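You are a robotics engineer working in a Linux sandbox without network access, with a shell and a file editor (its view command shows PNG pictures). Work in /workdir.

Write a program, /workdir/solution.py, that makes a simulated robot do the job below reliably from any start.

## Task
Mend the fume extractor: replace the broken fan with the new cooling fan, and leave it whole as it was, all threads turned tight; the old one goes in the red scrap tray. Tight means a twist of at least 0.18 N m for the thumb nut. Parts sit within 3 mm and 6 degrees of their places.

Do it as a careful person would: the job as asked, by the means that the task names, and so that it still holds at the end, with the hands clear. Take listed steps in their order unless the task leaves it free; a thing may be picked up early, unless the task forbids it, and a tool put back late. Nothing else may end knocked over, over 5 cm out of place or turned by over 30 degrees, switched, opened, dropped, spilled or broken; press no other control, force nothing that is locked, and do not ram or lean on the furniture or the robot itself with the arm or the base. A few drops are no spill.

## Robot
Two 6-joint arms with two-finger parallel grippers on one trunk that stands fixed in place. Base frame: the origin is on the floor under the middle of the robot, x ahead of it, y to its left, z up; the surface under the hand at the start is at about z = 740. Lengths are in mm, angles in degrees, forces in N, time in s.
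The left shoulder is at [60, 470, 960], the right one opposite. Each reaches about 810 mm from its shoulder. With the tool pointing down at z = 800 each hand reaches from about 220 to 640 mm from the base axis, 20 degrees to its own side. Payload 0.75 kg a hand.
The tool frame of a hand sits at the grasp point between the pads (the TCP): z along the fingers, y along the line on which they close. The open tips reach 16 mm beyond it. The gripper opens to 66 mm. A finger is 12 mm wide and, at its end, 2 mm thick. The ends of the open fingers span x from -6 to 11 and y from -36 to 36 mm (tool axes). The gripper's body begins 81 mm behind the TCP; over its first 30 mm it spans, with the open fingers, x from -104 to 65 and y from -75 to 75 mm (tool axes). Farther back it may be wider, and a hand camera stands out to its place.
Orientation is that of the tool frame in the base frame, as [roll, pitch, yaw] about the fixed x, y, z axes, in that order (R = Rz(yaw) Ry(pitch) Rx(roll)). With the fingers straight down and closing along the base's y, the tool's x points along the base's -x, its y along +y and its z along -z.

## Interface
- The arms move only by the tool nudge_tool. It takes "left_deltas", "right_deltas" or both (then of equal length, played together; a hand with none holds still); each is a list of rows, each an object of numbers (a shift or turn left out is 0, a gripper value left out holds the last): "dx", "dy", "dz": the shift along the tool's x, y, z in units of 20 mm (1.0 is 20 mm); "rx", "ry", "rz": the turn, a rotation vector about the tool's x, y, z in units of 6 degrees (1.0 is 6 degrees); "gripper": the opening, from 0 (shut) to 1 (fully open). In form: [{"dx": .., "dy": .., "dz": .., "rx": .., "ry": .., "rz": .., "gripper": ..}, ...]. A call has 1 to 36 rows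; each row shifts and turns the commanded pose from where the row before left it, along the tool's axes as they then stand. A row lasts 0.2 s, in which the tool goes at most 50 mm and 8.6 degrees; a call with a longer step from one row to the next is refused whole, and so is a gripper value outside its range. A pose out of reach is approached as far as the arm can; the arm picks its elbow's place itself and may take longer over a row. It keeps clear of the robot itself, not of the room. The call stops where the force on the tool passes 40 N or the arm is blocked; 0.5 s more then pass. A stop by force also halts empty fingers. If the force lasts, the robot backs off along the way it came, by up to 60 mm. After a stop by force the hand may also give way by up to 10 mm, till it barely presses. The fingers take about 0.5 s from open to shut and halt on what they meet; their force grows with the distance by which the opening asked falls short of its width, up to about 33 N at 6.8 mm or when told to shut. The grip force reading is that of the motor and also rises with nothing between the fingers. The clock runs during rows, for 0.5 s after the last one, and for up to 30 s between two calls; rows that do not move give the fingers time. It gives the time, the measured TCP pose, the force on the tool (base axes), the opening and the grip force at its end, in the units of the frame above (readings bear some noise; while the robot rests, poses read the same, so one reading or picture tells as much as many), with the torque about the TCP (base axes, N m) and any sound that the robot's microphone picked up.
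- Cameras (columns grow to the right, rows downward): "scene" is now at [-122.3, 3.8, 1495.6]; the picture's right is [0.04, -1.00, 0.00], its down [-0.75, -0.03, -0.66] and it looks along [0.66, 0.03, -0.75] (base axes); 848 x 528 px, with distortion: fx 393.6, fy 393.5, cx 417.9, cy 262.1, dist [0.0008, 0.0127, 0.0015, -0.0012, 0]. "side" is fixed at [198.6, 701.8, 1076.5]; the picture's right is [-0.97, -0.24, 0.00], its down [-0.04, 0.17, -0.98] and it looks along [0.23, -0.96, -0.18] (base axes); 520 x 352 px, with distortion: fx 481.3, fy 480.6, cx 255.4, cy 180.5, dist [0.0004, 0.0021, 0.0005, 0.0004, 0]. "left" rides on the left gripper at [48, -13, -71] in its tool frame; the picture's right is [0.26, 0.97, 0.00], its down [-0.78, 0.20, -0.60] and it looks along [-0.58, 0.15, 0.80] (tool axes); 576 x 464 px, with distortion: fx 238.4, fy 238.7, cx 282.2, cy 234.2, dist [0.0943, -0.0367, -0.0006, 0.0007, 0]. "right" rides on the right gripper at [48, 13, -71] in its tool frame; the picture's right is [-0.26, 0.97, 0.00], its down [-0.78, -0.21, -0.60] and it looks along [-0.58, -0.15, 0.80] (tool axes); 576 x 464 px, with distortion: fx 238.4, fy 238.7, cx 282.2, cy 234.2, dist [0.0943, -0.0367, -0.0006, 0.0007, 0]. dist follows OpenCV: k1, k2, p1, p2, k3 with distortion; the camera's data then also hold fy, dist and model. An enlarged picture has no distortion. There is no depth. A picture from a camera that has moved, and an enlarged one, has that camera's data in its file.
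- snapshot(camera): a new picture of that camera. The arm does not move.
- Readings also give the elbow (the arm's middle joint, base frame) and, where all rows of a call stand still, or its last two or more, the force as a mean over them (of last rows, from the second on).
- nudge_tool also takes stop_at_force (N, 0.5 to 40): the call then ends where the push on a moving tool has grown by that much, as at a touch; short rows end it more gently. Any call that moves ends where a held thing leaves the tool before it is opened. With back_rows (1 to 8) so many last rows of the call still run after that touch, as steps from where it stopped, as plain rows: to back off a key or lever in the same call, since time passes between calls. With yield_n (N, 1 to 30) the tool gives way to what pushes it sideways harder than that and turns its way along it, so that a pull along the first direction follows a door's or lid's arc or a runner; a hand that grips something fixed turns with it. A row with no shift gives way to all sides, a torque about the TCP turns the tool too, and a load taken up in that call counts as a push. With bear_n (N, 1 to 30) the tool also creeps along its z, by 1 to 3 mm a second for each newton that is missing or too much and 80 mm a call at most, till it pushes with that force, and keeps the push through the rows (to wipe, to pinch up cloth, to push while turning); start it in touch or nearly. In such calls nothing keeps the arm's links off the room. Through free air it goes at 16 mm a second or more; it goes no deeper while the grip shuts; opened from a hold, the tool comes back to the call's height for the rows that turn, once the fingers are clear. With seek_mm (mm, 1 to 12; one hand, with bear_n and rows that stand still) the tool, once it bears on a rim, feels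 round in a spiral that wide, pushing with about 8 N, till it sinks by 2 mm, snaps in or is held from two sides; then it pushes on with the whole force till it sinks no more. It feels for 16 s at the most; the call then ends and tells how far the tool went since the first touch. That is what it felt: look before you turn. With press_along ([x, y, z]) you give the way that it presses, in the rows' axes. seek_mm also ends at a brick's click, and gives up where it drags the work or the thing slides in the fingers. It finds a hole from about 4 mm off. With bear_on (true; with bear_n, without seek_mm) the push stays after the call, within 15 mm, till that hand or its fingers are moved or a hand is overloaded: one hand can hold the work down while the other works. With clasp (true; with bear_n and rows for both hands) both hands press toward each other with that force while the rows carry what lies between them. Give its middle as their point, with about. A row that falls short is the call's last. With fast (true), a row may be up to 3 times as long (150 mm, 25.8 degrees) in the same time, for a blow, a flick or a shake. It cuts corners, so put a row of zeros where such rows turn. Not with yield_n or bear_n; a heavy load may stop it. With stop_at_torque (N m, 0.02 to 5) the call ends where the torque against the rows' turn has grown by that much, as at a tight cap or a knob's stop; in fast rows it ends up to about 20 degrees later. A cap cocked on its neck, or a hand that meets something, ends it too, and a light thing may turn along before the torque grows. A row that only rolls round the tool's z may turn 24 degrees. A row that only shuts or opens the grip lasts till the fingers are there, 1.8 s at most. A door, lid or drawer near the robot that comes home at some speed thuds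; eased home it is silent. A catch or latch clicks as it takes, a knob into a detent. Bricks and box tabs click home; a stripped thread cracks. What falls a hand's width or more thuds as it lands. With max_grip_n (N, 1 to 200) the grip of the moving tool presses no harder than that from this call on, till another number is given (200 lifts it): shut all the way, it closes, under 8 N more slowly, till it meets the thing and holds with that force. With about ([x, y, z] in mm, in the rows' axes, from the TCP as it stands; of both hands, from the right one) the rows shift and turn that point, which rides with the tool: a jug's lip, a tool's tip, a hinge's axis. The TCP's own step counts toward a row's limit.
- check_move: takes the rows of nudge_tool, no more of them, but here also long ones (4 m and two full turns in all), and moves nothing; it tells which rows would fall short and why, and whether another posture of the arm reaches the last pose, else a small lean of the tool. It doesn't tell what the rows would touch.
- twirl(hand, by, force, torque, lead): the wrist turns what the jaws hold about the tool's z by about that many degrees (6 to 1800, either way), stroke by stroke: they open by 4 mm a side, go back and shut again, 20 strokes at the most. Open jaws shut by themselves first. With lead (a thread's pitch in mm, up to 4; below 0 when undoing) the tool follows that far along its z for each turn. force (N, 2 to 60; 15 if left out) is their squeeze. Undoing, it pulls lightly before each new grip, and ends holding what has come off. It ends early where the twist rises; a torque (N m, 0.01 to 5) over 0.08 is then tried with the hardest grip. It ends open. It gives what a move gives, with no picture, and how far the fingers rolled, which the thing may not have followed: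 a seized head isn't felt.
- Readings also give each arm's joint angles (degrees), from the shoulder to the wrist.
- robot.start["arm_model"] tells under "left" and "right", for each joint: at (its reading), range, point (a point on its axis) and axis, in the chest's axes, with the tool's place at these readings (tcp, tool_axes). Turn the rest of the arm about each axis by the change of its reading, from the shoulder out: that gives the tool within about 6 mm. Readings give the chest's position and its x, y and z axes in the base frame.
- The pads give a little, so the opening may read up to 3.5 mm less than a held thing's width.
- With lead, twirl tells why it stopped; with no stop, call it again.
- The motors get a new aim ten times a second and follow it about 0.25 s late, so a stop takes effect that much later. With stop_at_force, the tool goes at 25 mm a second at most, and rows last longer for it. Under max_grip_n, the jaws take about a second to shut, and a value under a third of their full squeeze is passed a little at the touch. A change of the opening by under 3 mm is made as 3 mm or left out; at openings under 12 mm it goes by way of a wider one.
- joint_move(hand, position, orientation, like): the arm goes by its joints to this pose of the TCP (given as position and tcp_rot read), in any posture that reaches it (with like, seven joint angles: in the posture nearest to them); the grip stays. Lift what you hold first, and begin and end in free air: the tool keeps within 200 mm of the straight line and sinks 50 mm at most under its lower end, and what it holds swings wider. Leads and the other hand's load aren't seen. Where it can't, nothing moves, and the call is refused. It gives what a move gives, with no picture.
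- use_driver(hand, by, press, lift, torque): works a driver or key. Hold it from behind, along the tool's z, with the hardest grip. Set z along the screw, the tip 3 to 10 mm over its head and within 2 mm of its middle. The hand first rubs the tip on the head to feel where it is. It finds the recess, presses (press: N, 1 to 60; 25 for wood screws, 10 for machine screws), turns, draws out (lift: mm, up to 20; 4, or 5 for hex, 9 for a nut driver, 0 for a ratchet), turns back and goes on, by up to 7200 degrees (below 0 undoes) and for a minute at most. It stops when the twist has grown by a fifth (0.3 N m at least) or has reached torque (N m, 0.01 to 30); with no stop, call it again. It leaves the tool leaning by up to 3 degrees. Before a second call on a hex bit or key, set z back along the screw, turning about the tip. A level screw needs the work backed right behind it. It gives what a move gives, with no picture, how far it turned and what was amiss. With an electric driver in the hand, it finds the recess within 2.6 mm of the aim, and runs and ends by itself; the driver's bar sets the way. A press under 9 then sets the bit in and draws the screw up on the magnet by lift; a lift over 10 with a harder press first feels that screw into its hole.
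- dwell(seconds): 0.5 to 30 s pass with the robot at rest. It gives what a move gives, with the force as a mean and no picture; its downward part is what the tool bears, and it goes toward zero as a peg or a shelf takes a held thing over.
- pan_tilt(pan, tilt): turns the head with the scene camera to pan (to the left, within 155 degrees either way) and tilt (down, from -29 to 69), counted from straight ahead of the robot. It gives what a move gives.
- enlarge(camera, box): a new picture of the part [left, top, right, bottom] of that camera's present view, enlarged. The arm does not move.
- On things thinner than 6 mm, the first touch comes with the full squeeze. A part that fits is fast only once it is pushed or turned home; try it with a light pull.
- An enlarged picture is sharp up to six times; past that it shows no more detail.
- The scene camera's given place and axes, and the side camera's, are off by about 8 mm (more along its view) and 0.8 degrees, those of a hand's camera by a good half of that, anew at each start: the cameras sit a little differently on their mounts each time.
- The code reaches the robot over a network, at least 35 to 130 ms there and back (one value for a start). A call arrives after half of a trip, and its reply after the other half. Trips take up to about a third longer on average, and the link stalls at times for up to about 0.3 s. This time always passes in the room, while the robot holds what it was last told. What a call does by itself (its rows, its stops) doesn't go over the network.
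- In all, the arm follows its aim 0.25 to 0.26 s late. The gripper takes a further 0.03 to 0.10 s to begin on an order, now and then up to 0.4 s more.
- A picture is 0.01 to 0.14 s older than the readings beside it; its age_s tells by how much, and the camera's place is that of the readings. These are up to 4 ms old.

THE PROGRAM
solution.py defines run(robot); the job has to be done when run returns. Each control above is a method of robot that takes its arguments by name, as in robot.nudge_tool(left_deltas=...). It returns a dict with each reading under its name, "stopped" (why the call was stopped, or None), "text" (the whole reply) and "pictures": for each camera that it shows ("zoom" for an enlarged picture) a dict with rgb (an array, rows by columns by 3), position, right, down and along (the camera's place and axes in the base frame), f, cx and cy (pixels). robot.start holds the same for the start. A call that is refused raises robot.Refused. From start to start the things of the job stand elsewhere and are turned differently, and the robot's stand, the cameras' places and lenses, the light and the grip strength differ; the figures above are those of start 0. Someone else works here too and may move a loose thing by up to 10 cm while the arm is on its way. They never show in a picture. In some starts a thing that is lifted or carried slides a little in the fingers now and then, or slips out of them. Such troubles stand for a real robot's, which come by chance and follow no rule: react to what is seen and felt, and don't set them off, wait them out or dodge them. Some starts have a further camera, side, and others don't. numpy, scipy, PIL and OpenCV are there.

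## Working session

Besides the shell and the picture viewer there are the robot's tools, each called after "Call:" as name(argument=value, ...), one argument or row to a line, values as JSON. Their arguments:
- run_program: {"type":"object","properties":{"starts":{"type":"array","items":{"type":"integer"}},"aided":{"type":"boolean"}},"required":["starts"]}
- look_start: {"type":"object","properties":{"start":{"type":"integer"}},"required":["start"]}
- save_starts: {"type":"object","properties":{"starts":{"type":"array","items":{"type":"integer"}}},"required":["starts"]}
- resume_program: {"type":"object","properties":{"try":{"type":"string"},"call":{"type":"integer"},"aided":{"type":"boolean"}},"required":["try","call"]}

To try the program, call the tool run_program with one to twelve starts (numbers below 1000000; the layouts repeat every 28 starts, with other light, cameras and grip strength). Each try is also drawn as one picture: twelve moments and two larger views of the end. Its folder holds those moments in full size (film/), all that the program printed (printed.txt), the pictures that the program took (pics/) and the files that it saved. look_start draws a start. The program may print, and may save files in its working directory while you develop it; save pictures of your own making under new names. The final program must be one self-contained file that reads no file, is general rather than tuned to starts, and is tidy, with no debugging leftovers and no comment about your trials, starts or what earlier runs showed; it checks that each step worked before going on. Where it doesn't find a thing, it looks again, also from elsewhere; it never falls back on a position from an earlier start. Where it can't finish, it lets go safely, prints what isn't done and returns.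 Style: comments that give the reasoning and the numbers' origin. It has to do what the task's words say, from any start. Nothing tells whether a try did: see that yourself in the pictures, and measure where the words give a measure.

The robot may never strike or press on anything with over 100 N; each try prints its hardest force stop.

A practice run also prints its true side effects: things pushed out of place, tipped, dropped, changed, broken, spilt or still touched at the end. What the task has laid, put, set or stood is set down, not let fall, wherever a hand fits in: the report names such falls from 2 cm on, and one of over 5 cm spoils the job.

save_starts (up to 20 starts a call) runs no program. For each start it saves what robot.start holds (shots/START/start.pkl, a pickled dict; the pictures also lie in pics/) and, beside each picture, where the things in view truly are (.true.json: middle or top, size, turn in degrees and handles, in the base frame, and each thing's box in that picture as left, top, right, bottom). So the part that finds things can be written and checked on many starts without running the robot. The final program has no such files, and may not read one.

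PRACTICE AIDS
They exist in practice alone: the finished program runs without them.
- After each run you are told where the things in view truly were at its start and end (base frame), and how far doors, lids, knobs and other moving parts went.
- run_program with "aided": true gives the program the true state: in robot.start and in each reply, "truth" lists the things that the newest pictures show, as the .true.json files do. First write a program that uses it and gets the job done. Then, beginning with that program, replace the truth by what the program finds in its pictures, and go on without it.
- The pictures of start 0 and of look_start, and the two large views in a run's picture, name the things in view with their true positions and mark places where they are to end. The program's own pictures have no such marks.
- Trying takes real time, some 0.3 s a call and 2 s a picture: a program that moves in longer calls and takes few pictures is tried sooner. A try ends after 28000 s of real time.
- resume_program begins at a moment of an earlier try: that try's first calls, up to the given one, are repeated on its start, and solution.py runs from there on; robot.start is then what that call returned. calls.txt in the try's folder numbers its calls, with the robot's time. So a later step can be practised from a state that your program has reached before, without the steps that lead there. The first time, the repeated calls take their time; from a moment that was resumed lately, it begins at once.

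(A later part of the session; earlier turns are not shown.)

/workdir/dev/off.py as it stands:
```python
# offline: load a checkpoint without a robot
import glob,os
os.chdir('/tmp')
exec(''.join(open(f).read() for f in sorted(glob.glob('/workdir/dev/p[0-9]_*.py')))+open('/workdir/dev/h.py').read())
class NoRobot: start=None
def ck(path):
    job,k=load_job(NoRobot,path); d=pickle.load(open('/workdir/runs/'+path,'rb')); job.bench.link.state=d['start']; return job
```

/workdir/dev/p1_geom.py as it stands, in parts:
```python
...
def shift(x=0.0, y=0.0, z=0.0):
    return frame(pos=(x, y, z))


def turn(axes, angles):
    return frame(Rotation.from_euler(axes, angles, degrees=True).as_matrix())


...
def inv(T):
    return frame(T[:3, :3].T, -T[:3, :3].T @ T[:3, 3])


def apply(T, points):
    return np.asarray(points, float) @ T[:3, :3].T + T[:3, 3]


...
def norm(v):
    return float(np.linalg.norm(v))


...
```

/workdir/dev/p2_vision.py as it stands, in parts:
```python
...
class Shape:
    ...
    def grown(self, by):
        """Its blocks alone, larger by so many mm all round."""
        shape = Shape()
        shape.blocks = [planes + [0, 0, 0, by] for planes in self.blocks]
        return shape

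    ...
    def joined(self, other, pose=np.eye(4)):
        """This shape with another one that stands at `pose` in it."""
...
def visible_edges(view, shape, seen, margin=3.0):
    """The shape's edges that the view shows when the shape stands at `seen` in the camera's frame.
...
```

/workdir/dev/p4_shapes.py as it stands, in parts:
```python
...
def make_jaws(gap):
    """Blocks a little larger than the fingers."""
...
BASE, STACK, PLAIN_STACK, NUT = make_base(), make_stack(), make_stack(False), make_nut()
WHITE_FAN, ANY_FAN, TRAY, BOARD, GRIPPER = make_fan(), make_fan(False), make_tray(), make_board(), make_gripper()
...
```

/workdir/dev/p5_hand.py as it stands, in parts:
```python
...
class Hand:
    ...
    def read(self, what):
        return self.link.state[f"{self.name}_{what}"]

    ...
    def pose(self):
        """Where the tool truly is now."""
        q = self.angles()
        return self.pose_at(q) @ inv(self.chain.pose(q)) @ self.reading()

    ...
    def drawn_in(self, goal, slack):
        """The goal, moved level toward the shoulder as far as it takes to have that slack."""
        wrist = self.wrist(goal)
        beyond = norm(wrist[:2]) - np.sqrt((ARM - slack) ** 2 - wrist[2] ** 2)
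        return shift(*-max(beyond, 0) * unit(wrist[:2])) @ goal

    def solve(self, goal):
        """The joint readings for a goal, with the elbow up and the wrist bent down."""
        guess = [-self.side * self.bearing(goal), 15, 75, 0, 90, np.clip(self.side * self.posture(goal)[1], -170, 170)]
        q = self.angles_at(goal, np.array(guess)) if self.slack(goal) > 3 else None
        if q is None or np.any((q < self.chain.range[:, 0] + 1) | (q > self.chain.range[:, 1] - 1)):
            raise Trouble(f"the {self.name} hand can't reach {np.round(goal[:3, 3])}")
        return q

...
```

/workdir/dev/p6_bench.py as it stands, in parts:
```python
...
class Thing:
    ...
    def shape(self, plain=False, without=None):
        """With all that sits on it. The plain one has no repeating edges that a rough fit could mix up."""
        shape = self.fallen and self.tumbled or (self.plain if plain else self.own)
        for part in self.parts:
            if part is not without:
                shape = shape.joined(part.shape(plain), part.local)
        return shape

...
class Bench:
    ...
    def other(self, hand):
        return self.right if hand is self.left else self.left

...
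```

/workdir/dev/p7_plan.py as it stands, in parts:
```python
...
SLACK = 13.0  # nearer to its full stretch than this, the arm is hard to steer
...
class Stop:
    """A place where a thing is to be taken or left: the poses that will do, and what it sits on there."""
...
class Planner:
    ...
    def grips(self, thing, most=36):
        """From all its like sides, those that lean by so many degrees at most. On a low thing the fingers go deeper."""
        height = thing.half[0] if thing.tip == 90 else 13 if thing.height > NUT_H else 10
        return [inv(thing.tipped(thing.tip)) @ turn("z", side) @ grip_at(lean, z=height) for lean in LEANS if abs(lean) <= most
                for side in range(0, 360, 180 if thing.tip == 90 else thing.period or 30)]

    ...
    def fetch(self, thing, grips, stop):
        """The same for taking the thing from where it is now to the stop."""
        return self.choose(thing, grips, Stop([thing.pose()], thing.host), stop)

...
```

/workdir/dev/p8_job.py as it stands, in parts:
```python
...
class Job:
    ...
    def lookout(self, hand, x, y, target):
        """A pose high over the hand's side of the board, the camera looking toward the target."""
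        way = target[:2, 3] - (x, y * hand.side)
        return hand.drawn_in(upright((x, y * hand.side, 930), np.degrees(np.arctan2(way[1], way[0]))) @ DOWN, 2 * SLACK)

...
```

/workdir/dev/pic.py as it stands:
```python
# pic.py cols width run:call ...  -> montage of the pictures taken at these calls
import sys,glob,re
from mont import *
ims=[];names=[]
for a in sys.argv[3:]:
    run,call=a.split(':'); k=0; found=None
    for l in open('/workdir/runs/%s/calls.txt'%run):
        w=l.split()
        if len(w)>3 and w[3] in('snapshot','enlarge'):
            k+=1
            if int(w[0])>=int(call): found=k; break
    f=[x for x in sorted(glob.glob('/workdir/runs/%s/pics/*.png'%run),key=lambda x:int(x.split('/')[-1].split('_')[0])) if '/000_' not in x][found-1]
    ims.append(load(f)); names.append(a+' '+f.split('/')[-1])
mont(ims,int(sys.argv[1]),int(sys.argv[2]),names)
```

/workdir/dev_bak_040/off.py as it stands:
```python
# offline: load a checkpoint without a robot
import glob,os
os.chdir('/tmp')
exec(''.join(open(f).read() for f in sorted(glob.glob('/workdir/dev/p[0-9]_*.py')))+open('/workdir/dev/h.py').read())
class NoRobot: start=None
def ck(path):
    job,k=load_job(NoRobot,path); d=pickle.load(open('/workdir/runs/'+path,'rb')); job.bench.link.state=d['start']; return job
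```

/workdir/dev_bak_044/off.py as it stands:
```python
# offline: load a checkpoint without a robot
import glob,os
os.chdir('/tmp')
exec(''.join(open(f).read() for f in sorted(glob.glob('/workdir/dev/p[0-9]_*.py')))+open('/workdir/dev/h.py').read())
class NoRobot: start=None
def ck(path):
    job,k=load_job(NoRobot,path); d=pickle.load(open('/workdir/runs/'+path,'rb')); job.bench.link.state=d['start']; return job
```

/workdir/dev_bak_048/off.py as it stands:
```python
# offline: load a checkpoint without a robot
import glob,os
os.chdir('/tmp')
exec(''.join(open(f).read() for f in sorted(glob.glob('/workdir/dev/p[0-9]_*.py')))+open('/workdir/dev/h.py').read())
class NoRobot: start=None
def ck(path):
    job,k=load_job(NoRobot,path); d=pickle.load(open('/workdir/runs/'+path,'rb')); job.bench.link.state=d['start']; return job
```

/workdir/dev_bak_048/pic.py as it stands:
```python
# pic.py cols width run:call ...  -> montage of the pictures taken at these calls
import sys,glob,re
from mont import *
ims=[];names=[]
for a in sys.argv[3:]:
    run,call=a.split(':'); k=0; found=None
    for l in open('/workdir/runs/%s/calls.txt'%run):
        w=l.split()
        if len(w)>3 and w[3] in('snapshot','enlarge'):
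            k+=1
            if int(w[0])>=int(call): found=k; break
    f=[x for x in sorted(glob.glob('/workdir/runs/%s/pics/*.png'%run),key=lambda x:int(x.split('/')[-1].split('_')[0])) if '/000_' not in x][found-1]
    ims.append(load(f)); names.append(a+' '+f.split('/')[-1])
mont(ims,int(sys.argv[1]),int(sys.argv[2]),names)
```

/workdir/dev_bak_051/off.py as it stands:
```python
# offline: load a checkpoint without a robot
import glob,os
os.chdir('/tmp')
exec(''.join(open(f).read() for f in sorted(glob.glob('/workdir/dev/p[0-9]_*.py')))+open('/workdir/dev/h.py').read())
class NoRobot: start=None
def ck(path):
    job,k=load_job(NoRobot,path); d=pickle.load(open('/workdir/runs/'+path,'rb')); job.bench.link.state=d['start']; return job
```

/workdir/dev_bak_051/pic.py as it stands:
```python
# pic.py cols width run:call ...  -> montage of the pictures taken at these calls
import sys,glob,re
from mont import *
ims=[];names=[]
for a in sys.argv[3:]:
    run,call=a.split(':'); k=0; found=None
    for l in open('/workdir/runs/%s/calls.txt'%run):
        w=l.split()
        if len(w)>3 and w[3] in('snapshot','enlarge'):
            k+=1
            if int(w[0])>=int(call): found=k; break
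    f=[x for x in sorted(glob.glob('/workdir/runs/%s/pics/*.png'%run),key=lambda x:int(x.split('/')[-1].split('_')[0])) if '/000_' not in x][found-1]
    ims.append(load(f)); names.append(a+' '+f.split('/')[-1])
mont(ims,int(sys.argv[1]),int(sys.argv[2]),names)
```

```bash
cd /workdir; awk '/STEP 5/{p=1} /STEP 6/{p=0} p' runs/057_start205/log.txt | grep "fit survey extractor\|fit search"; echo; awk '/STEP 8/{p=1} /STEP 9/{p=0} p' runs/057_start207/log.txt | grep -v "^  \|Trace\|^$\|fit watch\| err \|fit look\|fit find" | sed 's/ T .*shroud/ T shroud/' | cut -c1-125 | sed -n 14,110p
```

```text
[152 323]    fit survey extractor 0.55 139 [-13.7  -0.9  -0.6   0.5  -0.1  -0.8]
[152 323]    fit search extractor 0.38 113 [ 2.9  1.7  1.3  0.2 -2.3  1. ]
[152 323]    fit search extractor 0.20 46 [ 2.9 -0.5  1.1 -1.   0.2  1.8]
[152 323]    fit search extractor 0.28 70 [-5.5 -7.2 -1.2  0.1 -0.3 -4.5]
[152 323]    fit search extractor 0.25 63 [-0.2  5.1 -1.8  6.9 -2.8  3.1]
[152 323]    fit search extractor 0.14 41 [-0.5  0.9 -0.5  0.4  0.4 -1.4]
[152 323]    fit search extractor 0.16 47 [ 0.6 -2.9 -4.8 -0.6 -0.8  1.3]
[154 329]    fit survey extractor 0.60 116 [-1.1  0.8 -0.4  0.4 -1.9 -1.3]
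[157 333]    fit survey extractor 0.55 139 [-12.6  -2.   -0.6   0.5  -0.1   0.5]
[157 333]    fit search extractor 0.36 108 [ 2.8  0.9  0.3 -0.2 -2.3  1.1]
[157 333]    fit search extractor 0.20 47 [-0.3 -2.3  0.   0.4  0.2  1.5]
[157 333]    fit search extractor 0.23 58 [ 0.3 -2.6 -3.  -0.1  1.5 -1.7]
[157 333]    fit search extractor 0.26 65 [-0.5  5.7 -1.3  9.2 -4.5  4.3]
[157 333]    fit search extractor 0.17 50 [ 0.4 -2.7 -4.2 -1.  -0.7  1.6]
[157 333]    fit search extractor 0.14 42 [-0.4  1.4 -0.4  0.3  0.1 -1. ]
[159 338]    fit survey extractor 0.70 105 [-1.1 -0.5  0.  -1.1 -1.3  0.2]
[162 342]    fit survey extractor 0.54 137 [-11.5  -1.5  -0.6   0.5  -0.1   0.4]
[162 342]    fit search extractor 0.38 114 [ 2.5  1.7  1.8 -0.2 -2.1  0.9]
[162 342]    fit search extractor 0.19 47 [-1.8 -1.7 -0.7 -0.8  0.1  2.7]
[162 342]    fit search extractor 0.21 52 [-0.1 -1.  -0.7 -0.1  0.6 -0.2]
[162 342]    fit search extractor 0.25 63 [ 0.3  4.2 -3.4  6.9 -2.8  3.1]
[162 342]    fit search extractor 0.16 48 [ 5.1  3.4  1.3  1.2 -0.9  2.3]
[162 342]    fit search extractor 0.18 52 [-0.7 -0.3 -2.4  1.7 -2.3  4.3]
[164 348]    fit survey extractor 0.69 102 [-0.1  0.1 -0.2 -1.2 -1.3  0.1]
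[167 352]    fit survey extractor 0.56 143 [-11.4  -1.6  -0.7   0.5  -0.1   0.3]

[214 414]    T shroud[510,-255,774]/-88/0 filter[510,-255,793]/-88/0 grille[510,-255,804]/-88/0
[215 421]   r 29  [ 393.6 -119.4  895.9] F [ 0.3 -0.4 -5.2] Tz 0.03 gap 56.8  
[216 422]   r 2  [ 395.1 -118.5  883.7] F [1.5 0.7 1.3] Tz -0.04 gap 56.8  
[217 425]   l 12  [354.7 153.3 909.6] F [-4.4  6.3 -0.4] Tz -0.02 gap 66.0  
[219 425]    rel [-1.7 -0.3 77.2  1.1  0.7 -0.3]
[219 425]    T shroud[390,-121,875]/-161/0 filter[390,-121,893]/-161/0 grille[390,-121,905]/-161/0
[219 425] land right
[220 427]   r 5  [ 395.3 -117.1  870.2] F [-0.2  0.3  1.2] Tz -0.04 gap 56.8  
[222 427]    rel [ 1.1 -0.3 61.8  0.2  0.  -0. ]
[222 427]    T shroud[391,-120,862]/-161/1 filter[391,-120,880]/-161/1 grille[391,-120,892]/-161/1
[223 430]   r 2  [ 393.2 -117.9  868. ] F [ 0.4  0.4 -0.3] Tz 0.04 gap 56.8  
[225 430]    rel [-0.8 -0.4 59.6  0.2  0.5 -0.1]
[225 430]    T shroud[388,-120,860]/-161/1 filter[388,-121,878]/-161/1 grille[388,-120,890]/-161/1
[226 432]   r 2  [ 392.7 -117.5  867.6] F [-2.1 -2.8 -0.2] Tz 0.01 gap 56.8  
[228 432]    rel [-0.7 -0.2 58.9  0.4  0.5  0.1]
[228 432]    T filter[388,-120,878]/-161/1
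[229 435]   r 2  [ 393.5 -116.5  866.7] F [-1.4 -1.7  1.2] Tz -0.03 gap 56.8  
[230 436]   r 2  [ 393.4 -116.9  866.7] F [-1.1 -2.4  1.1] Tz 0.02 gap 56.8  
[231 437]   r 2  [ 393.4 -116.7  866.6] F [-2.  -1.5  3.7] Tz 0.02 gap 56.8  
[232 438]   r 2  [ 393.5 -116.6  866.5] F [-2.2 -2.2  6.6] Tz 0.01 gap 56.8  
[233 439]   r 2  [ 393.6 -116.6  866.5] F [-3.  -2.9  6.4] Tz 0.07 gap 56.8  
[234 440]   r 2  [ 393.6 -116.8  864.5] F [-0.1 -0.3  5.9] Tz 0.05 gap 56.8  
[236 440]    rel [-0.1  0.6 55.7  0.3 -1.8 -0.1]
[236 440]    T shroud[389,-119,856]/-161/2 filter[388,-119,875]/-161/2 grille[388,-119,886]/-161/2
[237 442]   r 6  [ 393.3 -116.6  873.5] F [ 0.4  0.6 -6. ] Tz -0.02 gap 56.8  
[239 442]    rel [-2.3  1.7 67.6  0.1 -0.9  0.2]
[239 442]    T shroud[389,-119,866]/-161/2 filter[388,-119,884]/-161/2 grille[388,-119,896]/-161/2
[240 445]   r 2  [ 396.5 -116.7  875.9] F [ 3.2  2.9 -3.6] Tz -0.01 gap 56.8  
[242 445]    rel [-0.3  1.1 72.3 -0.4 -1.9  0.2]
[242 445]    T shroud[392,-119,868]/-161/3 filter[391,-120,886]/-161/3 grille[391,-120,898]/-161/3
[243 447]   r 2  [ 397.2 -117.8  877. ] F [ 0.4  0.6 -4.1] Tz -0.01 gap 56.8  
[245 447]    rel [-0.6  0.4 74.6 -0.8 -2.4 -0.1]
[245 447]    T shroud[393,-120,869]/-161/3 filter[392,-121,887]/-161/3 grille[391,-120,899]/-161/3
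[246 449]   r 2  [ 398.  -117.2  876.7] F [-2.8 -2.9  1.2] Tz -0.04 gap 56.8  
[247 450]   r 2  [ 398.1 -117.1  876.6] F [-1.8 -2.1  0.4] Tz -0.03 gap 56.8  
[248 451]   r 2  [ 397.8 -118.7  874.4] F [-1.9 -2.5 -0.4] Tz 0.02 gap 56.8  
[249 452]   r 2  [ 397.2 -118.2  872.2] F [-3.1 -4.7 -0.9] Tz 0.0 gap 56.8  
[250 453]   r 2  [ 397.9 -117.7  871.2] F [-2.1 -2.2  0.6] Tz 0.02 gap 56.8  
[251 454]   r 2  [ 397.9 -117.7  870.2] F [-3.6 -3.4  2.4] Tz -0.04 gap 56.8  
[252 455]   r 2  [ 397.9 -117.6  870.2] F [-3.9 -4.3  3.9] Tz -0.04 gap 56.8  
[253 456]   r 2  [ 398.2 -117.4  869.7] F [-2.2 -2.6  4.9] Tz -0.04 gap 56.8  
[254 457]   r 2  [ 398.5 -117.7  869. ] F [-2.2 -0.4  3.9] Tz -0.02 gap 56.8  
[255 458]   r 2  [ 397.9 -118.5  867. ] F [-5.5 -5.7  2.6] Tz 0.01 gap 56.8  
[256 459]   r 2  [ 397.9 -118.4  866.9] F [-3.  -3.8  5.6] Tz -0.05 gap 56.8  
[257 460]   r 2  [ 398.4 -117.9  866.8] F [-3.7 -3.2  9.8] Tz -0.06 gap 56.8  
[258 461]   r 2  [ 398.5 -117.7  866.8] F [-4.3 -3.8 10.2] Tz -0.06 gap 56.8  
[259 462]   r 2  [ 398.6 -117.6  866.8] F [-4.9 -6.   8.3] Tz 0.02 gap 56.8  
[260 463]   r 2  [ 398.6 -117.5  866.8] F [-4.4 -5.  11.3] Tz 0.05 gap 56.8  
[261 464]   r 2  [ 398.6 -117.5  866.7] F [-0.3 -1.5 13.3] Tz 0.01 gap 56.8  
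[262 465]   r 2  [ 398.7 -117.5  866.7] F [-3.5 -3.8 12.8] Tz 0.09 gap 56.8  
[264 465]    rel [ 4.5 -2.5 58.2 -1.   0.4  0. ]
[264 465]    T shroud[394,-120,859]/-161/2 filter[394,-120,877]/-161/2 grille[394,-119,889]/-161/2
[265 468]   r 4  [ 399.  -117.   874.1] F [ 0.8  0.9 -4.6] Tz -0.02 gap 56.8  
[266 469]   r 3  [ 393.2 -114.8  871. ] F [ 5.9  7.1 -2.7] Tz 0.0 gap 56.8  
[268 469]    rel [-0.5  2.8 63.2 -0.2  0.7 -0.1]
[268 469]    T shroud[389,-117,863]/-161/2 filter[389,-117,882]/-161/2 grille[389,-117,893]/-161/2
[269 472]   r 2  [ 392.4 -116.9  870.6] F [ 5.1  6.  -2.9] Tz -0.01 gap 56.8  
[271 472]    rel [-2.5  1.  62.8 -1.   0.5 -0. ]
[271 472]    T shroud[388,-120,863]/-161/2 filter[388,-119,881]/-161/2 grille[388,-119,893]/-161/2
[272 474]   r 2  [ 394.  -117.   870.9] F [ 5.2  7.5 -3.4] Tz -0.03 gap 56.8  
[274 474]    rel [-0.9  0.4 63.3 -1.2  0.   0.1]
[274 474]    T shroud[390,-120,863]/-161/2 filter[389,-120,881]/-161/2 grille[389,-119,893]/-161/2
[275 476]   r 2  [ 394.9 -116.4  871.6] F [ 6.1  6.2 -2.6] Tz -0.06 gap 56.8  
[277 476]    rel [ 0.4  0.5 63.7 -0.8  0.2  0.2]
[277 476]    T shroud[391,-119,863]/-161/2 filter[390,-119,882]/-161/2 grille[390,-119,893]/-161/2
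[278 479]   r 2  [ 393.4 -117.2  871.5] F [ 2.3  2.3 -4.3] Tz 0.05 gap 56.8  
[280 479]    rel [-1.6 -0.1 63.7 -0.8  0.3  0.1]
[280 479]    T shroud[389,-120,864]/-161/2 filter[389,-120,882]/-161/2 grille[389,-119,893]/-161/2
[281 481]   r 2  [ 393.3 -117.   872. ] F [ 1.9  3.  -2.5] Tz 0.02 gap 56.8  
[282 482]   r 2  [ 394.9 -115.7  868.8] F [-5.  -4.8 -1.8] Tz -0.01 gap 56.8  
[283 483]   r 2  [ 394.6 -115.3  868.8] F [-3.  -3.7 -0.4] Tz -0.01 gap 56.8  
[284 484]   r 2  [ 394.6 -116.3  868.4] F [0.  0.1 0.3] Tz -0.02 gap 56.8  
[285 485]   r 2  [ 394.9 -115.7  867.1] F [1.7 1.2 2.2] Tz 0.05 gap 56.8  
[286 486]   r 2  [ 394.6 -116.1  866. ] F [-2.8 -3.6  1.7] Tz -0.01 gap 56.8  
[287 487]   r 2  [ 394.6 -116.1  866. ] F [-0.7 -1.3  3.9] Tz -0.01 gap 56.8  
[288 488]   r 2  [ 394.9 -116.   865.3] F [-3.1 -4.   4.9] Tz -0.02 gap 56.8  
[289 489]   r 2  [ 395.  -115.9  864.8] F [-3.1 -3.6  5.2] Tz -0.03 gap 56.8  
[290 490]   r 2  [ 394.9 -115.7  864.5] F [-2.4 -4.1  7.6] Tz 0.02 gap 56.8  
[291 491]   r 2  [ 394.5 -115.9  862.3] F [-4.4 -5.6  5.7] Tz 0.14 gap 56.8 q6 30.1 
[293 491]    rel [ 0.8  0.2 53.3 -0.1 -3.6  0. ]
[293 491]    T shroud[390,-118,854]/-161/4 filter[389,-119,873]/-161/4 grille[388,-119,884]/-161/4
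[294 495]   r 7  [ 394.1 -115.2  876.5] F [-0.1  1.4 -5. ] Tz 0.04 gap 56.8  
[295 496]   r 3  [ 395.5 -116.8  872.6] F [-3.3 -5.  -2. ] Tz 0.0 gap 56.8  
[297 496]    rel [-2.5  1.7 69.1 -0.4  0.7  0.2]
[297 496]    T shroud[390,-119,865]/-161/1 filter[390,-119,884]/-161/1 grille[390,-119,895]/-161/1
[298 498]   r 2  [ 398.9 -118.4  872.2] F [-2.9 -3.5 -1. ] Tz 0.0 gap 56.8  
[300 498]    rel [-0.4 -0.7 70.2 -1.2 -0.3  0.2]
[300 498]    T shroud[394,-121,865]/-161/2 filter[394,-121,883]/-161/2 grille[393,-120,894]/-161/2
[301 500]   r 2  [ 399.9 -117.6  871.9] F [-3.6 -1.4 -0.6] Tz -0.01 gap 56.8  
[302 501]   r 2  [ 398.4 -120.1  869.3] F [-5.4 -6.  -1.7] Tz 0.0 gap 56.8  
[303 502]   r 2  [ 398.7 -119.   869.1] F [-3.1 -4.2 -0.9] Tz 0.02 gap 56.8  
[304 503]   r 2  [ 399.4 -118.7  867.2] F [-5.4 -6.3 -1.1] Tz -0.02 gap 56.8  
[305 504]   r 2  [ 400.3 -117.2  867. ] F [-1.8 -1.   3.3] Tz 0.05 gap 56.8  
[306 505]   r 2  [ 399.6 -118.3  866.9] F [-0.2  0.1  2.6] Tz -0.06 gap 56.8  
[307 506]   r 2  [ 399.7 -118.2  866.8] F [-3.8 -2.5  3.7] Tz -0.07 gap 56.8  
[308 507]   r 2  [ 399.7 -118.1  866.6] F [-5.2 -5.5  4.7] Tz -0.03 gap 56.8  
[309 508]   r 2  [ 399.8 -118.1  866.6] F [-5.5 -2.9  4.8] Tz -0.11 gap 56.8  
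```

```bash
cd /workdir; awk '/STEP 8/{p=1} /STEP 9/{p=0} p' runs/057_start207/log.txt | grep -v "^  \|Trace\|^$\| err \|fit look\|fit find\|\]   [lr] " | sed 's/ filter.*//' | cut -c1-125 | awk 'NR<22 || NR>150' | head -90; grep -o "base\[[^ ]*" runs/057_start207/log.txt | uniq | paste -sd' '
```

```text
[203 398] STEP 8 put the cover back
[203 398] put_on_studs cover
[203 398]    choose cover ('right', 'lean 0', [array([ 495.3, -241.3,  748. ,   90.6]), array([ 374.5, -108.4,  788. ,   17.7
[203 398] grasp right cover
[212 412] lift right
[214 414]    load [ 3.4 -0.6 21.7] tilt 0
[214 414]    T shroud[510,-255,774]/-88/0
[219 425]    fit watch_cover extractor 0.78 264 [ 4.8 -8.7 -5.6 -0.3 -0.2  1.4]
[219 425]    fit watch_cover cover 0.92 108 [-2.9  2.2  6.7  1.1  0.3 -0.4]
[219 425]    fit watch_cover extractor 0.77 398 [-0.9 -6.1  0.4 -0.2  0.4  0. ]
[219 425]    fit watch_cover cover 0.00 0 [0. 0. 0. 0. 0. 0.]
[219 425]    rel [-1.7 -0.3 77.2  1.1  0.7 -0.3]
[219 425]    T shroud[390,-121,875]/-161/0
[219 425] land right
[222 427]    fit watch_cover extractor 0.75 179 [ 5.8 -9.4 -7.5 -0.4 -0.1  1.5]
[222 427]    fit watch_cover cover 0.88 94 [-3.9  2.6  7.   0.  -0.3 -0.1]
[222 427]    fit watch_cover extractor 0.77 399 [-0.9 -6.1  0.4 -0.1  0.3  0.1]
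[222 427]    fit watch_cover cover 0.88 22 [ 1.7 -1.8 -2.3 -1.6 -1.1  0.6]
[222 427]    rel [ 1.1 -0.3 61.8  0.2  0.  -0. ]
[222 427]    T shroud[391,-120,862]/-161/1
[225 430]    fit watch_cover extractor 0.75 171 [  7.2 -10.1  -9.6  -0.3  -0.4   1.7]
[349 543]    rel [-1.3  1.3 63.7 -0.3  0.6  0. ]
[349 543]    T fan[415,-112,798]/-161/0 shroud[390,-119,863]/-161/1
[352 545]    fit watch_cover extractor 0.74 189 [ 5.9 -9.3 -7.4 -0.3 -0.1  1.5]
[352 545]    fit watch_cover cover 0.87 106 [-3.5  2.4  7.2 -0.  -0.2  0.1]
[352 545]    fit watch_cover extractor 0.77 402 [-0.9 -5.9  0.5 -0.1  0.3  0.1]
[352 545]    fit watch_cover cover 0.00 0 [0. 0. 0. 0. 0. 0.]
[352 545]    rel [-4.4  0.4 67.6 -0.6  0.8  0.1]
[352 545]    T shroud[389,-121,864]/-161/2
[355 548]    fit watch_cover extractor 0.76 204 [ 6.  -9.3 -7.4 -0.3 -0.1  1.5]
[355 548]    fit watch_cover cover 0.86 97 [-2.6  1.6  4.6 -0.1 -0.2  0. ]
[355 548]    fit watch_cover extractor 0.77 403 [-0.9 -6.   0.3 -0.2  0.3  0. ]
[355 548]    fit watch_cover cover 0.00 0 [0. 0. 0. 0. 0. 0.]
[355 548]    rel [-2.7  0.5 70.2 -0.9 -0.3 -0. ]
[355 548]    T shroud[392,-121,864]/-161/2
[358 551]    fit watch_cover extractor 0.76 213 [ 5.4 -9.  -6.5 -0.3 -0.1  1.4]
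[358 551]    fit watch_cover cover 0.86 97 [-1.3  0.5  2.5 -0.1 -0.2 -0.1]
[358 551]    fit watch_cover extractor 0.78 406 [-0.9 -5.9  0.3 -0.1  0.3  0. ]
[358 551]    fit watch_cover cover 0.00 0 [0. 0. 0. 0. 0. 0.]
[358 551]    rel [-3.  -0.3 71.6 -1.3 -0.6 -0.1]
[358 551]    T shroud[392,-122,864]/-161/2
[361 553]    fit watch_cover extractor 0.76 205 [ 6.  -9.2 -7.2 -0.3 -0.3  1.5]
[361 553]    fit watch_cover cover 0.87 97 [-0.6  1.   2.5 -0.1  0.1 -0.1]
[361 553]    fit watch_cover extractor 0.77 400 [-0.9 -5.9  0.4 -0.1  0.4  0. ]
[361 553]    fit watch_cover cover 0.00 0 [0. 0. 0. 0. 0. 0.]
[361 553]    rel [-0.6  1.7 72.9 -0.9 -1.1  0. ]
[361 553]    T shroud[394,-120,865]/-161/3
[380 572]    fit watch_cover extractor 0.75 182 [ 7.2 -9.9 -9.  -0.3 -0.4  1.6]
[380 572]    fit watch_cover cover 0.86 95 [-1.5  0.8  1.9  0.1  1.8  0. ]
[380 572]    fit watch_cover extractor 0.77 397 [-0.7 -6.1  0.3 -0.1  0.4 -0. ]
[380 572]    fit watch_cover cover 0.84 21 [ 2.6  6.3 -3.2 -0.5  1.3 -0.3]
[380 572]    rel [ 4.3 -2.5 58.6 -1.9  0.7  0.1]
[380 572]    T shroud[394,-120,859]/-161/3
<run_path>.Trouble: the cover does not go on its pins
[381 574] stand_back
[381 574] lift right
[385 584]    load [ 3.2 -0.5 21.3] tilt 1
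[385 584]    T shroud[316,-432,969]/-169/4
[386 584]    choose cover ('right', 'lean -1', [array([ 475.1, -261.2,  748. ,   90.9])])
[386 584] set_down right
[396 601] release right cover
[399 609] survey
[400 609]    fit survey extractor 0.76 468 [ 0.9 -6.4  0.2 -0.3  0.5  1. ]
[400 609]    fit survey scrap tray 0.83 232 [-1.2  0.4 -0.2  0.3 -0.1  1.1]
[400 609]    fit survey cover 0.92 476 [-6.5  0.6  0.2  1.1  0.2  0.8]
[400 609]    fit survey thumb nut 0.88 58 [-7.  -2.2  1.3 -0.8  2.4 -0. ]
[400 609]    fit survey thumb nut 0.83 55 [-4.9 -2.9 -2.5  3.2 -0.2 -0.2]
[400 609] retrieve
[400 609] put_on_studs cover
[400 609]    choose cover ('right', 'lean 0', [array([ 477.4, -266.4,  748. ,   91.7]), array([ 377.2, -114.3,  788. ,   18.7
[400 609] grasp right cover
[403 615]    T shroud[492,-273,760]/-88/0
[409 622] lift right
[411 624]    load [ 2.2 -0.6 21.8] tilt 0
[411 624]    T shroud[492,-272,775]/-88/0
[416 634]    fit watch_cover extractor 0.78 283 [ 4.7 -2.5 -6.6 -0.2 -0.2  0.4]
[416 634]    fit watch_cover cover 0.92 95 [ 4.9 -4.   9.1  0.8  0.4  0.4]
[416 634]    fit watch_cover extractor 0.77 404 [-1.3  0.4  0.6 -0.2  0.4 -1.1]
[416 634]    fit watch_cover cover 0.00 0 [0. 0. 0. 0. 0. 0.]
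[416 634]    rel [ 8.4 -6.2 77.7  1.2  0.6  0.6]
[416 634]    T shroud[402,-123,875]/-160/0
[416 634] land right
[419 638]    fit watch_cover extractor 0.76 214 [ 5.4 -2.9 -7.9 -0.1  0.   0.4]
[419 638]    fit watch_cover cover 0.87 81 [-2.2  1.8  3.5  0.  -0.3  0. ]
[419 638]    fit watch_cover extractor 0.79 415 [-1.4  0.5  0.6 -0.2  0.3 -1. ]
[419 638]    fit watch_cover cover 0.97 34 [ 1.7  0.1 -2.2 -0.7 -0.8 -0.3]
[419 638]    rel [ 1.5 -0.6 60.6  0.1 -0.6  0.2]
[419 638]    T shroud[391,-119,861]/-161/1
[422 640]    fit watch_cover extractor 0.73 201 [ 4.9 -2.6 -7.2 -0.1  0.   0.4]
[422 640]    fit watch_cover cover 0.89 83 [-4.2  3.   7.  -0.2  0.4  0.3]
base[478,-74,797]/-121/0 base[384,-96,797]/-170/0 base[383,-97,797]/-170/0 base[383,-99,797]/-169/0 base[382,-99,797]/-169/0 base[382,-100,797]/-168/0 base[382,-101,797]/-167/0 base[382,-102,797]/-167/0 base[380,-100,797]/-165/0 base[380,-101,797]/-166/0 base[380,-102,797]/-167/0 base[380,-103,797]/-167/0 base[382,-106,797]/-167/0 base[391,-121,797]/-161/0 base[391,-120,797]/-161/0 base[391,-121,797]/-162/0 base[392,-122,797]/-163/0 base[392,-123,797]/-163/0 base[392,-123,797]/-164/0 base[393,-126,797]/-165/0 base[393,-127,797]/-167/0 base[394,-130,797]/-169/0 base[394,-131,797]/-169/0 base[393,-131,797]/-169/0 base[392,-131,797]/-169/0 base[392,-132,797]/-169/0 base[391,-132,797]/-168/0 base[391,-132,797]/-167/0 base[386,-131,797]/-169/0 base[385,-131,797]/-168/0 base[385,-133,797]/-167/0 base[484,-80,797]/-121/0
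```

```bash
cd /workdir/dev; cat sv.py | head -30; ls ../runs/057_start207/v035* | head -3; python3 pic.py 2 640 057_start207:351 057_start207:352 057_start211:215 057_start233:215; grep "fit watch_cover cover" ../runs/049*/log.txt ../runs/057*/log.txt | awk '{split($1,a,"/"); n[a[3]]++; if($6<0.55) z[a[3]]++; else c[a[3]]+=$7} END{for(k in n) print k,n[k],z[k]+0,int(c[k]/(n[k]-z[k]))}' | sort
```

```text
import sys; sys.path.insert(0,'/workdir/dev')
from lib import *
def shp(d): s=Shape(); s.__dict__.update(d); return s
if __name__=='__main__':
    ims=[];names=[]
    for f in sys.argv[2:]:
        v,d=lv(f); ims.append(draw(v,[(shp(d['full']),d['pose'])],zoom=2,crop=sys.argv[1]=='c')); names.append(f.split('/')[-1])
    mont(ims,min(3,len(ims)),min(1000,1900//min(3,len(ims))),names)
../runs/057_start207/v0352_12.pkl
../runs/057_start207/v0355_13.pkl
../runs/057_start207/v0358_14.pkl
049_start100 6 0 60
049_start101 6 0 64
049_start102 26 0 48
049_start103 6 0 70
049_start104 6 0 72
049_start106 6 0 77
049_start107 8 0 82
049_start96 6 0 52
049_start97 14 0 56
049_start98 8 0 77
049_start99 18 0 44
057_start205 6 0 83
057_start207 66 15 73
057_start211 14 0 45
057_start233 8 0 55
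```

View /workdir/pics/a.png

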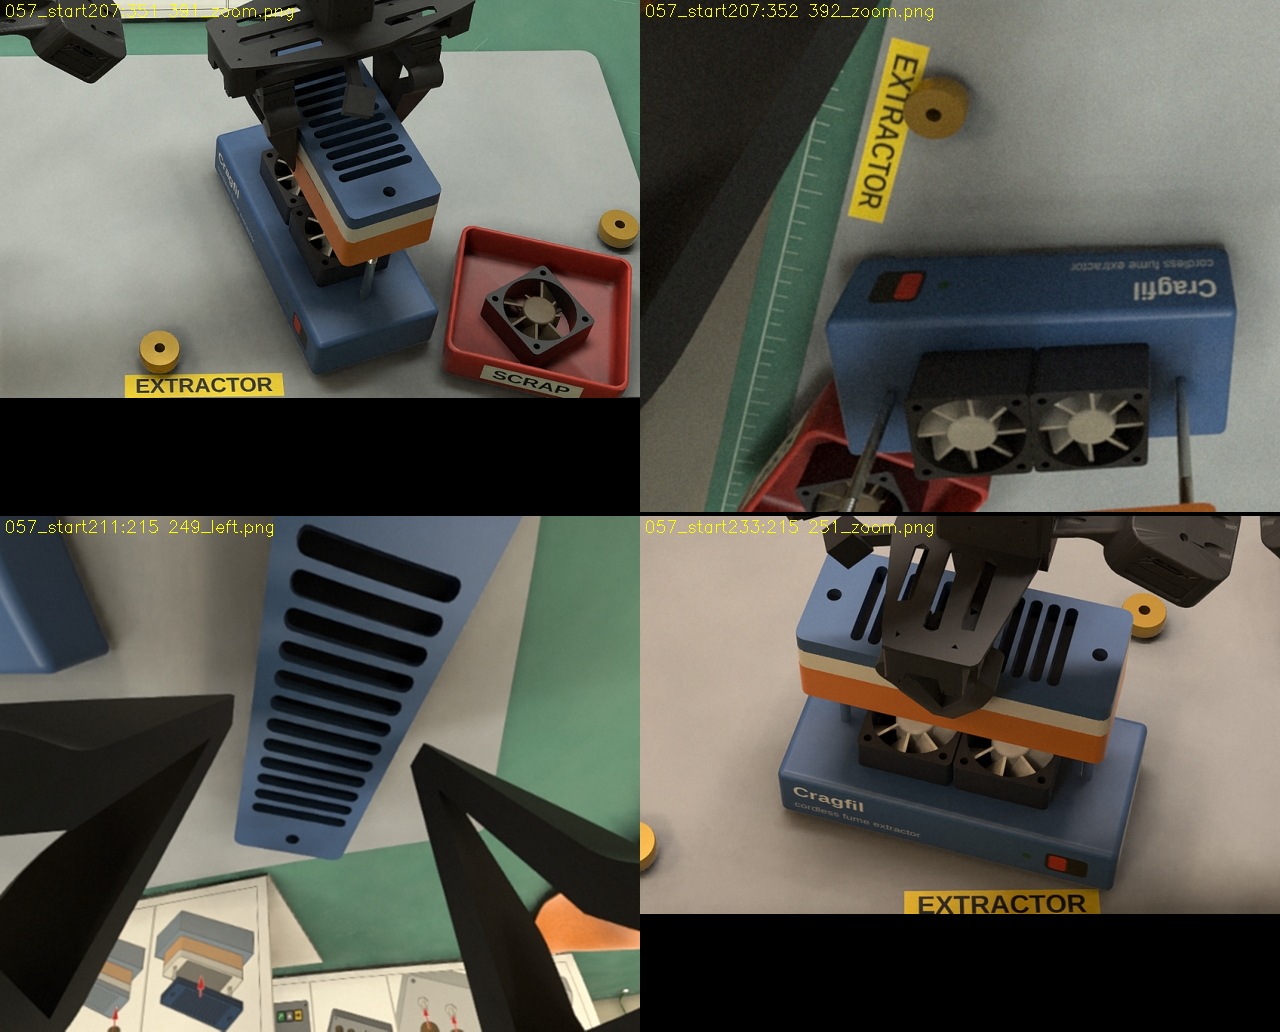

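```bash
cd /workdir/dev; cat > t45.py <<'EOF'
exec(open('/workdir/dev/off.py').read())
import sys
runs=['057_start207','057_start211','057_start233','049_start98','049_start102','049_start99','049_start96','049_start107']
jobs=[ck(r+'/ck8.pk') for r in runs]
for dist,dz,lean in [(270,20,18),(270,20,8),(270,20,0),(270,20,-8),(270,0,8),(270,0,0),(270,-20,8),(270,-20,0),(250,0,4),(250,-20,4)]:
  row=[]
  for job in jobs:
    b=job.bench; base=b.base; pose=base.pose()@b.stack.seat; x,y=pose[:2,3]
    hand,grip,_=job.plan.fetch(b.stack,job.plan.grips(b.stack,23),Stop([pose],base)); w=b.other(hand)
    post=w.drawn_in(job.lookout(w,x-30,y*w.side+dist,pose)@shift(z=dz)@turn('y',lean),SLACK)
    v=w.camera; v.pose=post@w.mount; P=pose@shift(z=63); tool=P@grip
    own=[(make_jaws(66),inv(w.mount)),(make_jaws(57).joined(GRIPPER),inv(v.pose)@tool)]
    v.hiders=own; n1=len(visible_edges(v,STACK,inv(v.pose)@P)[0])
    v.hiders=own+[(STACK.grown(2),inv(v.pose)@P)]; n2=len(visible_edges(v,base.shape(),inv(v.pose)@base.pose())[0])
    try: q=w.solve(post); ok='%d'%q[4]
    except Trouble: ok='X'
    corners=lambda T:apply(T,[(a,c,d) for a in np.linspace(-104,65,4) for c in np.linspace(-75,75,4) for d in (-81,-150,-230)])
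    gap=np.linalg.norm(corners(post)[:,None]-corners(tool)[None],axis=-1).min()
    row.append('%s %d/%d q%s g%d'%(w.name[0],n1,n2,ok,gap))
  print(dist,dz,lean,' | '.join(row))
EOF
python3 t45.py
```

```text
270 20 18 l 0/524 q87 g17 | r 30/228 q77 g17 | r 25/274 q72 g19 | r 26/418 q95 g20 | r 16/202 q77 g7 | r 16/231 q77 g7 | r 16/236 q74 g7 | l 20/380 q80 g54
270 20 8 l 94/525 q76 g48 | r 140/244 q68 g33 | r 111/291 q63 g34 | r 150/485 q83 g48 | r 73/213 q68 g34 | r 66/251 q68 g35 | r 72/252 q65 g34 | l 96/437 q71 g87
270 20 0 l 259/524 q67 g81 | r 414/262 q61 g62 | r 391/315 q57 g62 | r 341/519 q75 g79 | r 414/258 q62 g66 | r 405/290 q60 g67 | r 414/290 q59 g66 | l 417/453 q64 g103
270 20 -8 l 259/524 q59 g88 | r 409/316 q54 g68 | r 392/376 q51 g67 | r 342/518 q66 g86 | r 414/317 q55 g73 | r 414/344 q53 g74 | r 414/341 q52 g73 | l 447/491 q59 g119
270 0 8 l 188/527 q79 g60 | r 319/224 q71 g48 | r 287/272 q67 g48 | r 289/419 q87 g59 | r 244/202 q72 g49 | r 198/231 q71 g49 | r 247/230 q69 g48 | l 226/422 q75 g93
270 0 0 l 258/525 q71 g75 | r 413/239 q64 g55 | r 391/285 q61 g54 | r 332/451 q78 g73 | r 414/210 q65 g60 | r 414/241 q64 g60 | r 414/243 q62 g59 | l 429/430 q68 g109
270 -20 8 l 257/528 q83 g58 | r 333/209 q75 g40 | r 337/256 q71 g40 | r 267/400 q90 g57 | r 373/188 q76 g43 | r 374/214 q75 g43 | r 379/214 q73 g43 | l 382/400 q78 g98
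270 -20 0 l 258/526 q74 g74 | r 389/223 q68 g53 | r 374/266 q65 g53 | r 272/414 q81 g72 | r 398/199 q69 g58 | r 414/226 q68 g59 | r 398/225 q66 g58 | l 406/416 q72 g107
250 0 4 l 255/513 q77 g54 | r 401/218 q69 g36 | r 397/264 q65 g36 | r 289/411 q84 g52 | r 414/199 q69 g39 | r 411/227 q69 g38 | r 414/222 q66 g38 | l 420/410 q72 g85
250 -20 4 l 255/502 q80 g47 | r 318/203 q72 g28 | r 322/249 q69 g29 | r 253/409 q88 g45 | r 362/187 q73 g31 | r 381/209 q72 g30 | r 361/207 q70 g30 | l 378/380 q76 g83
```

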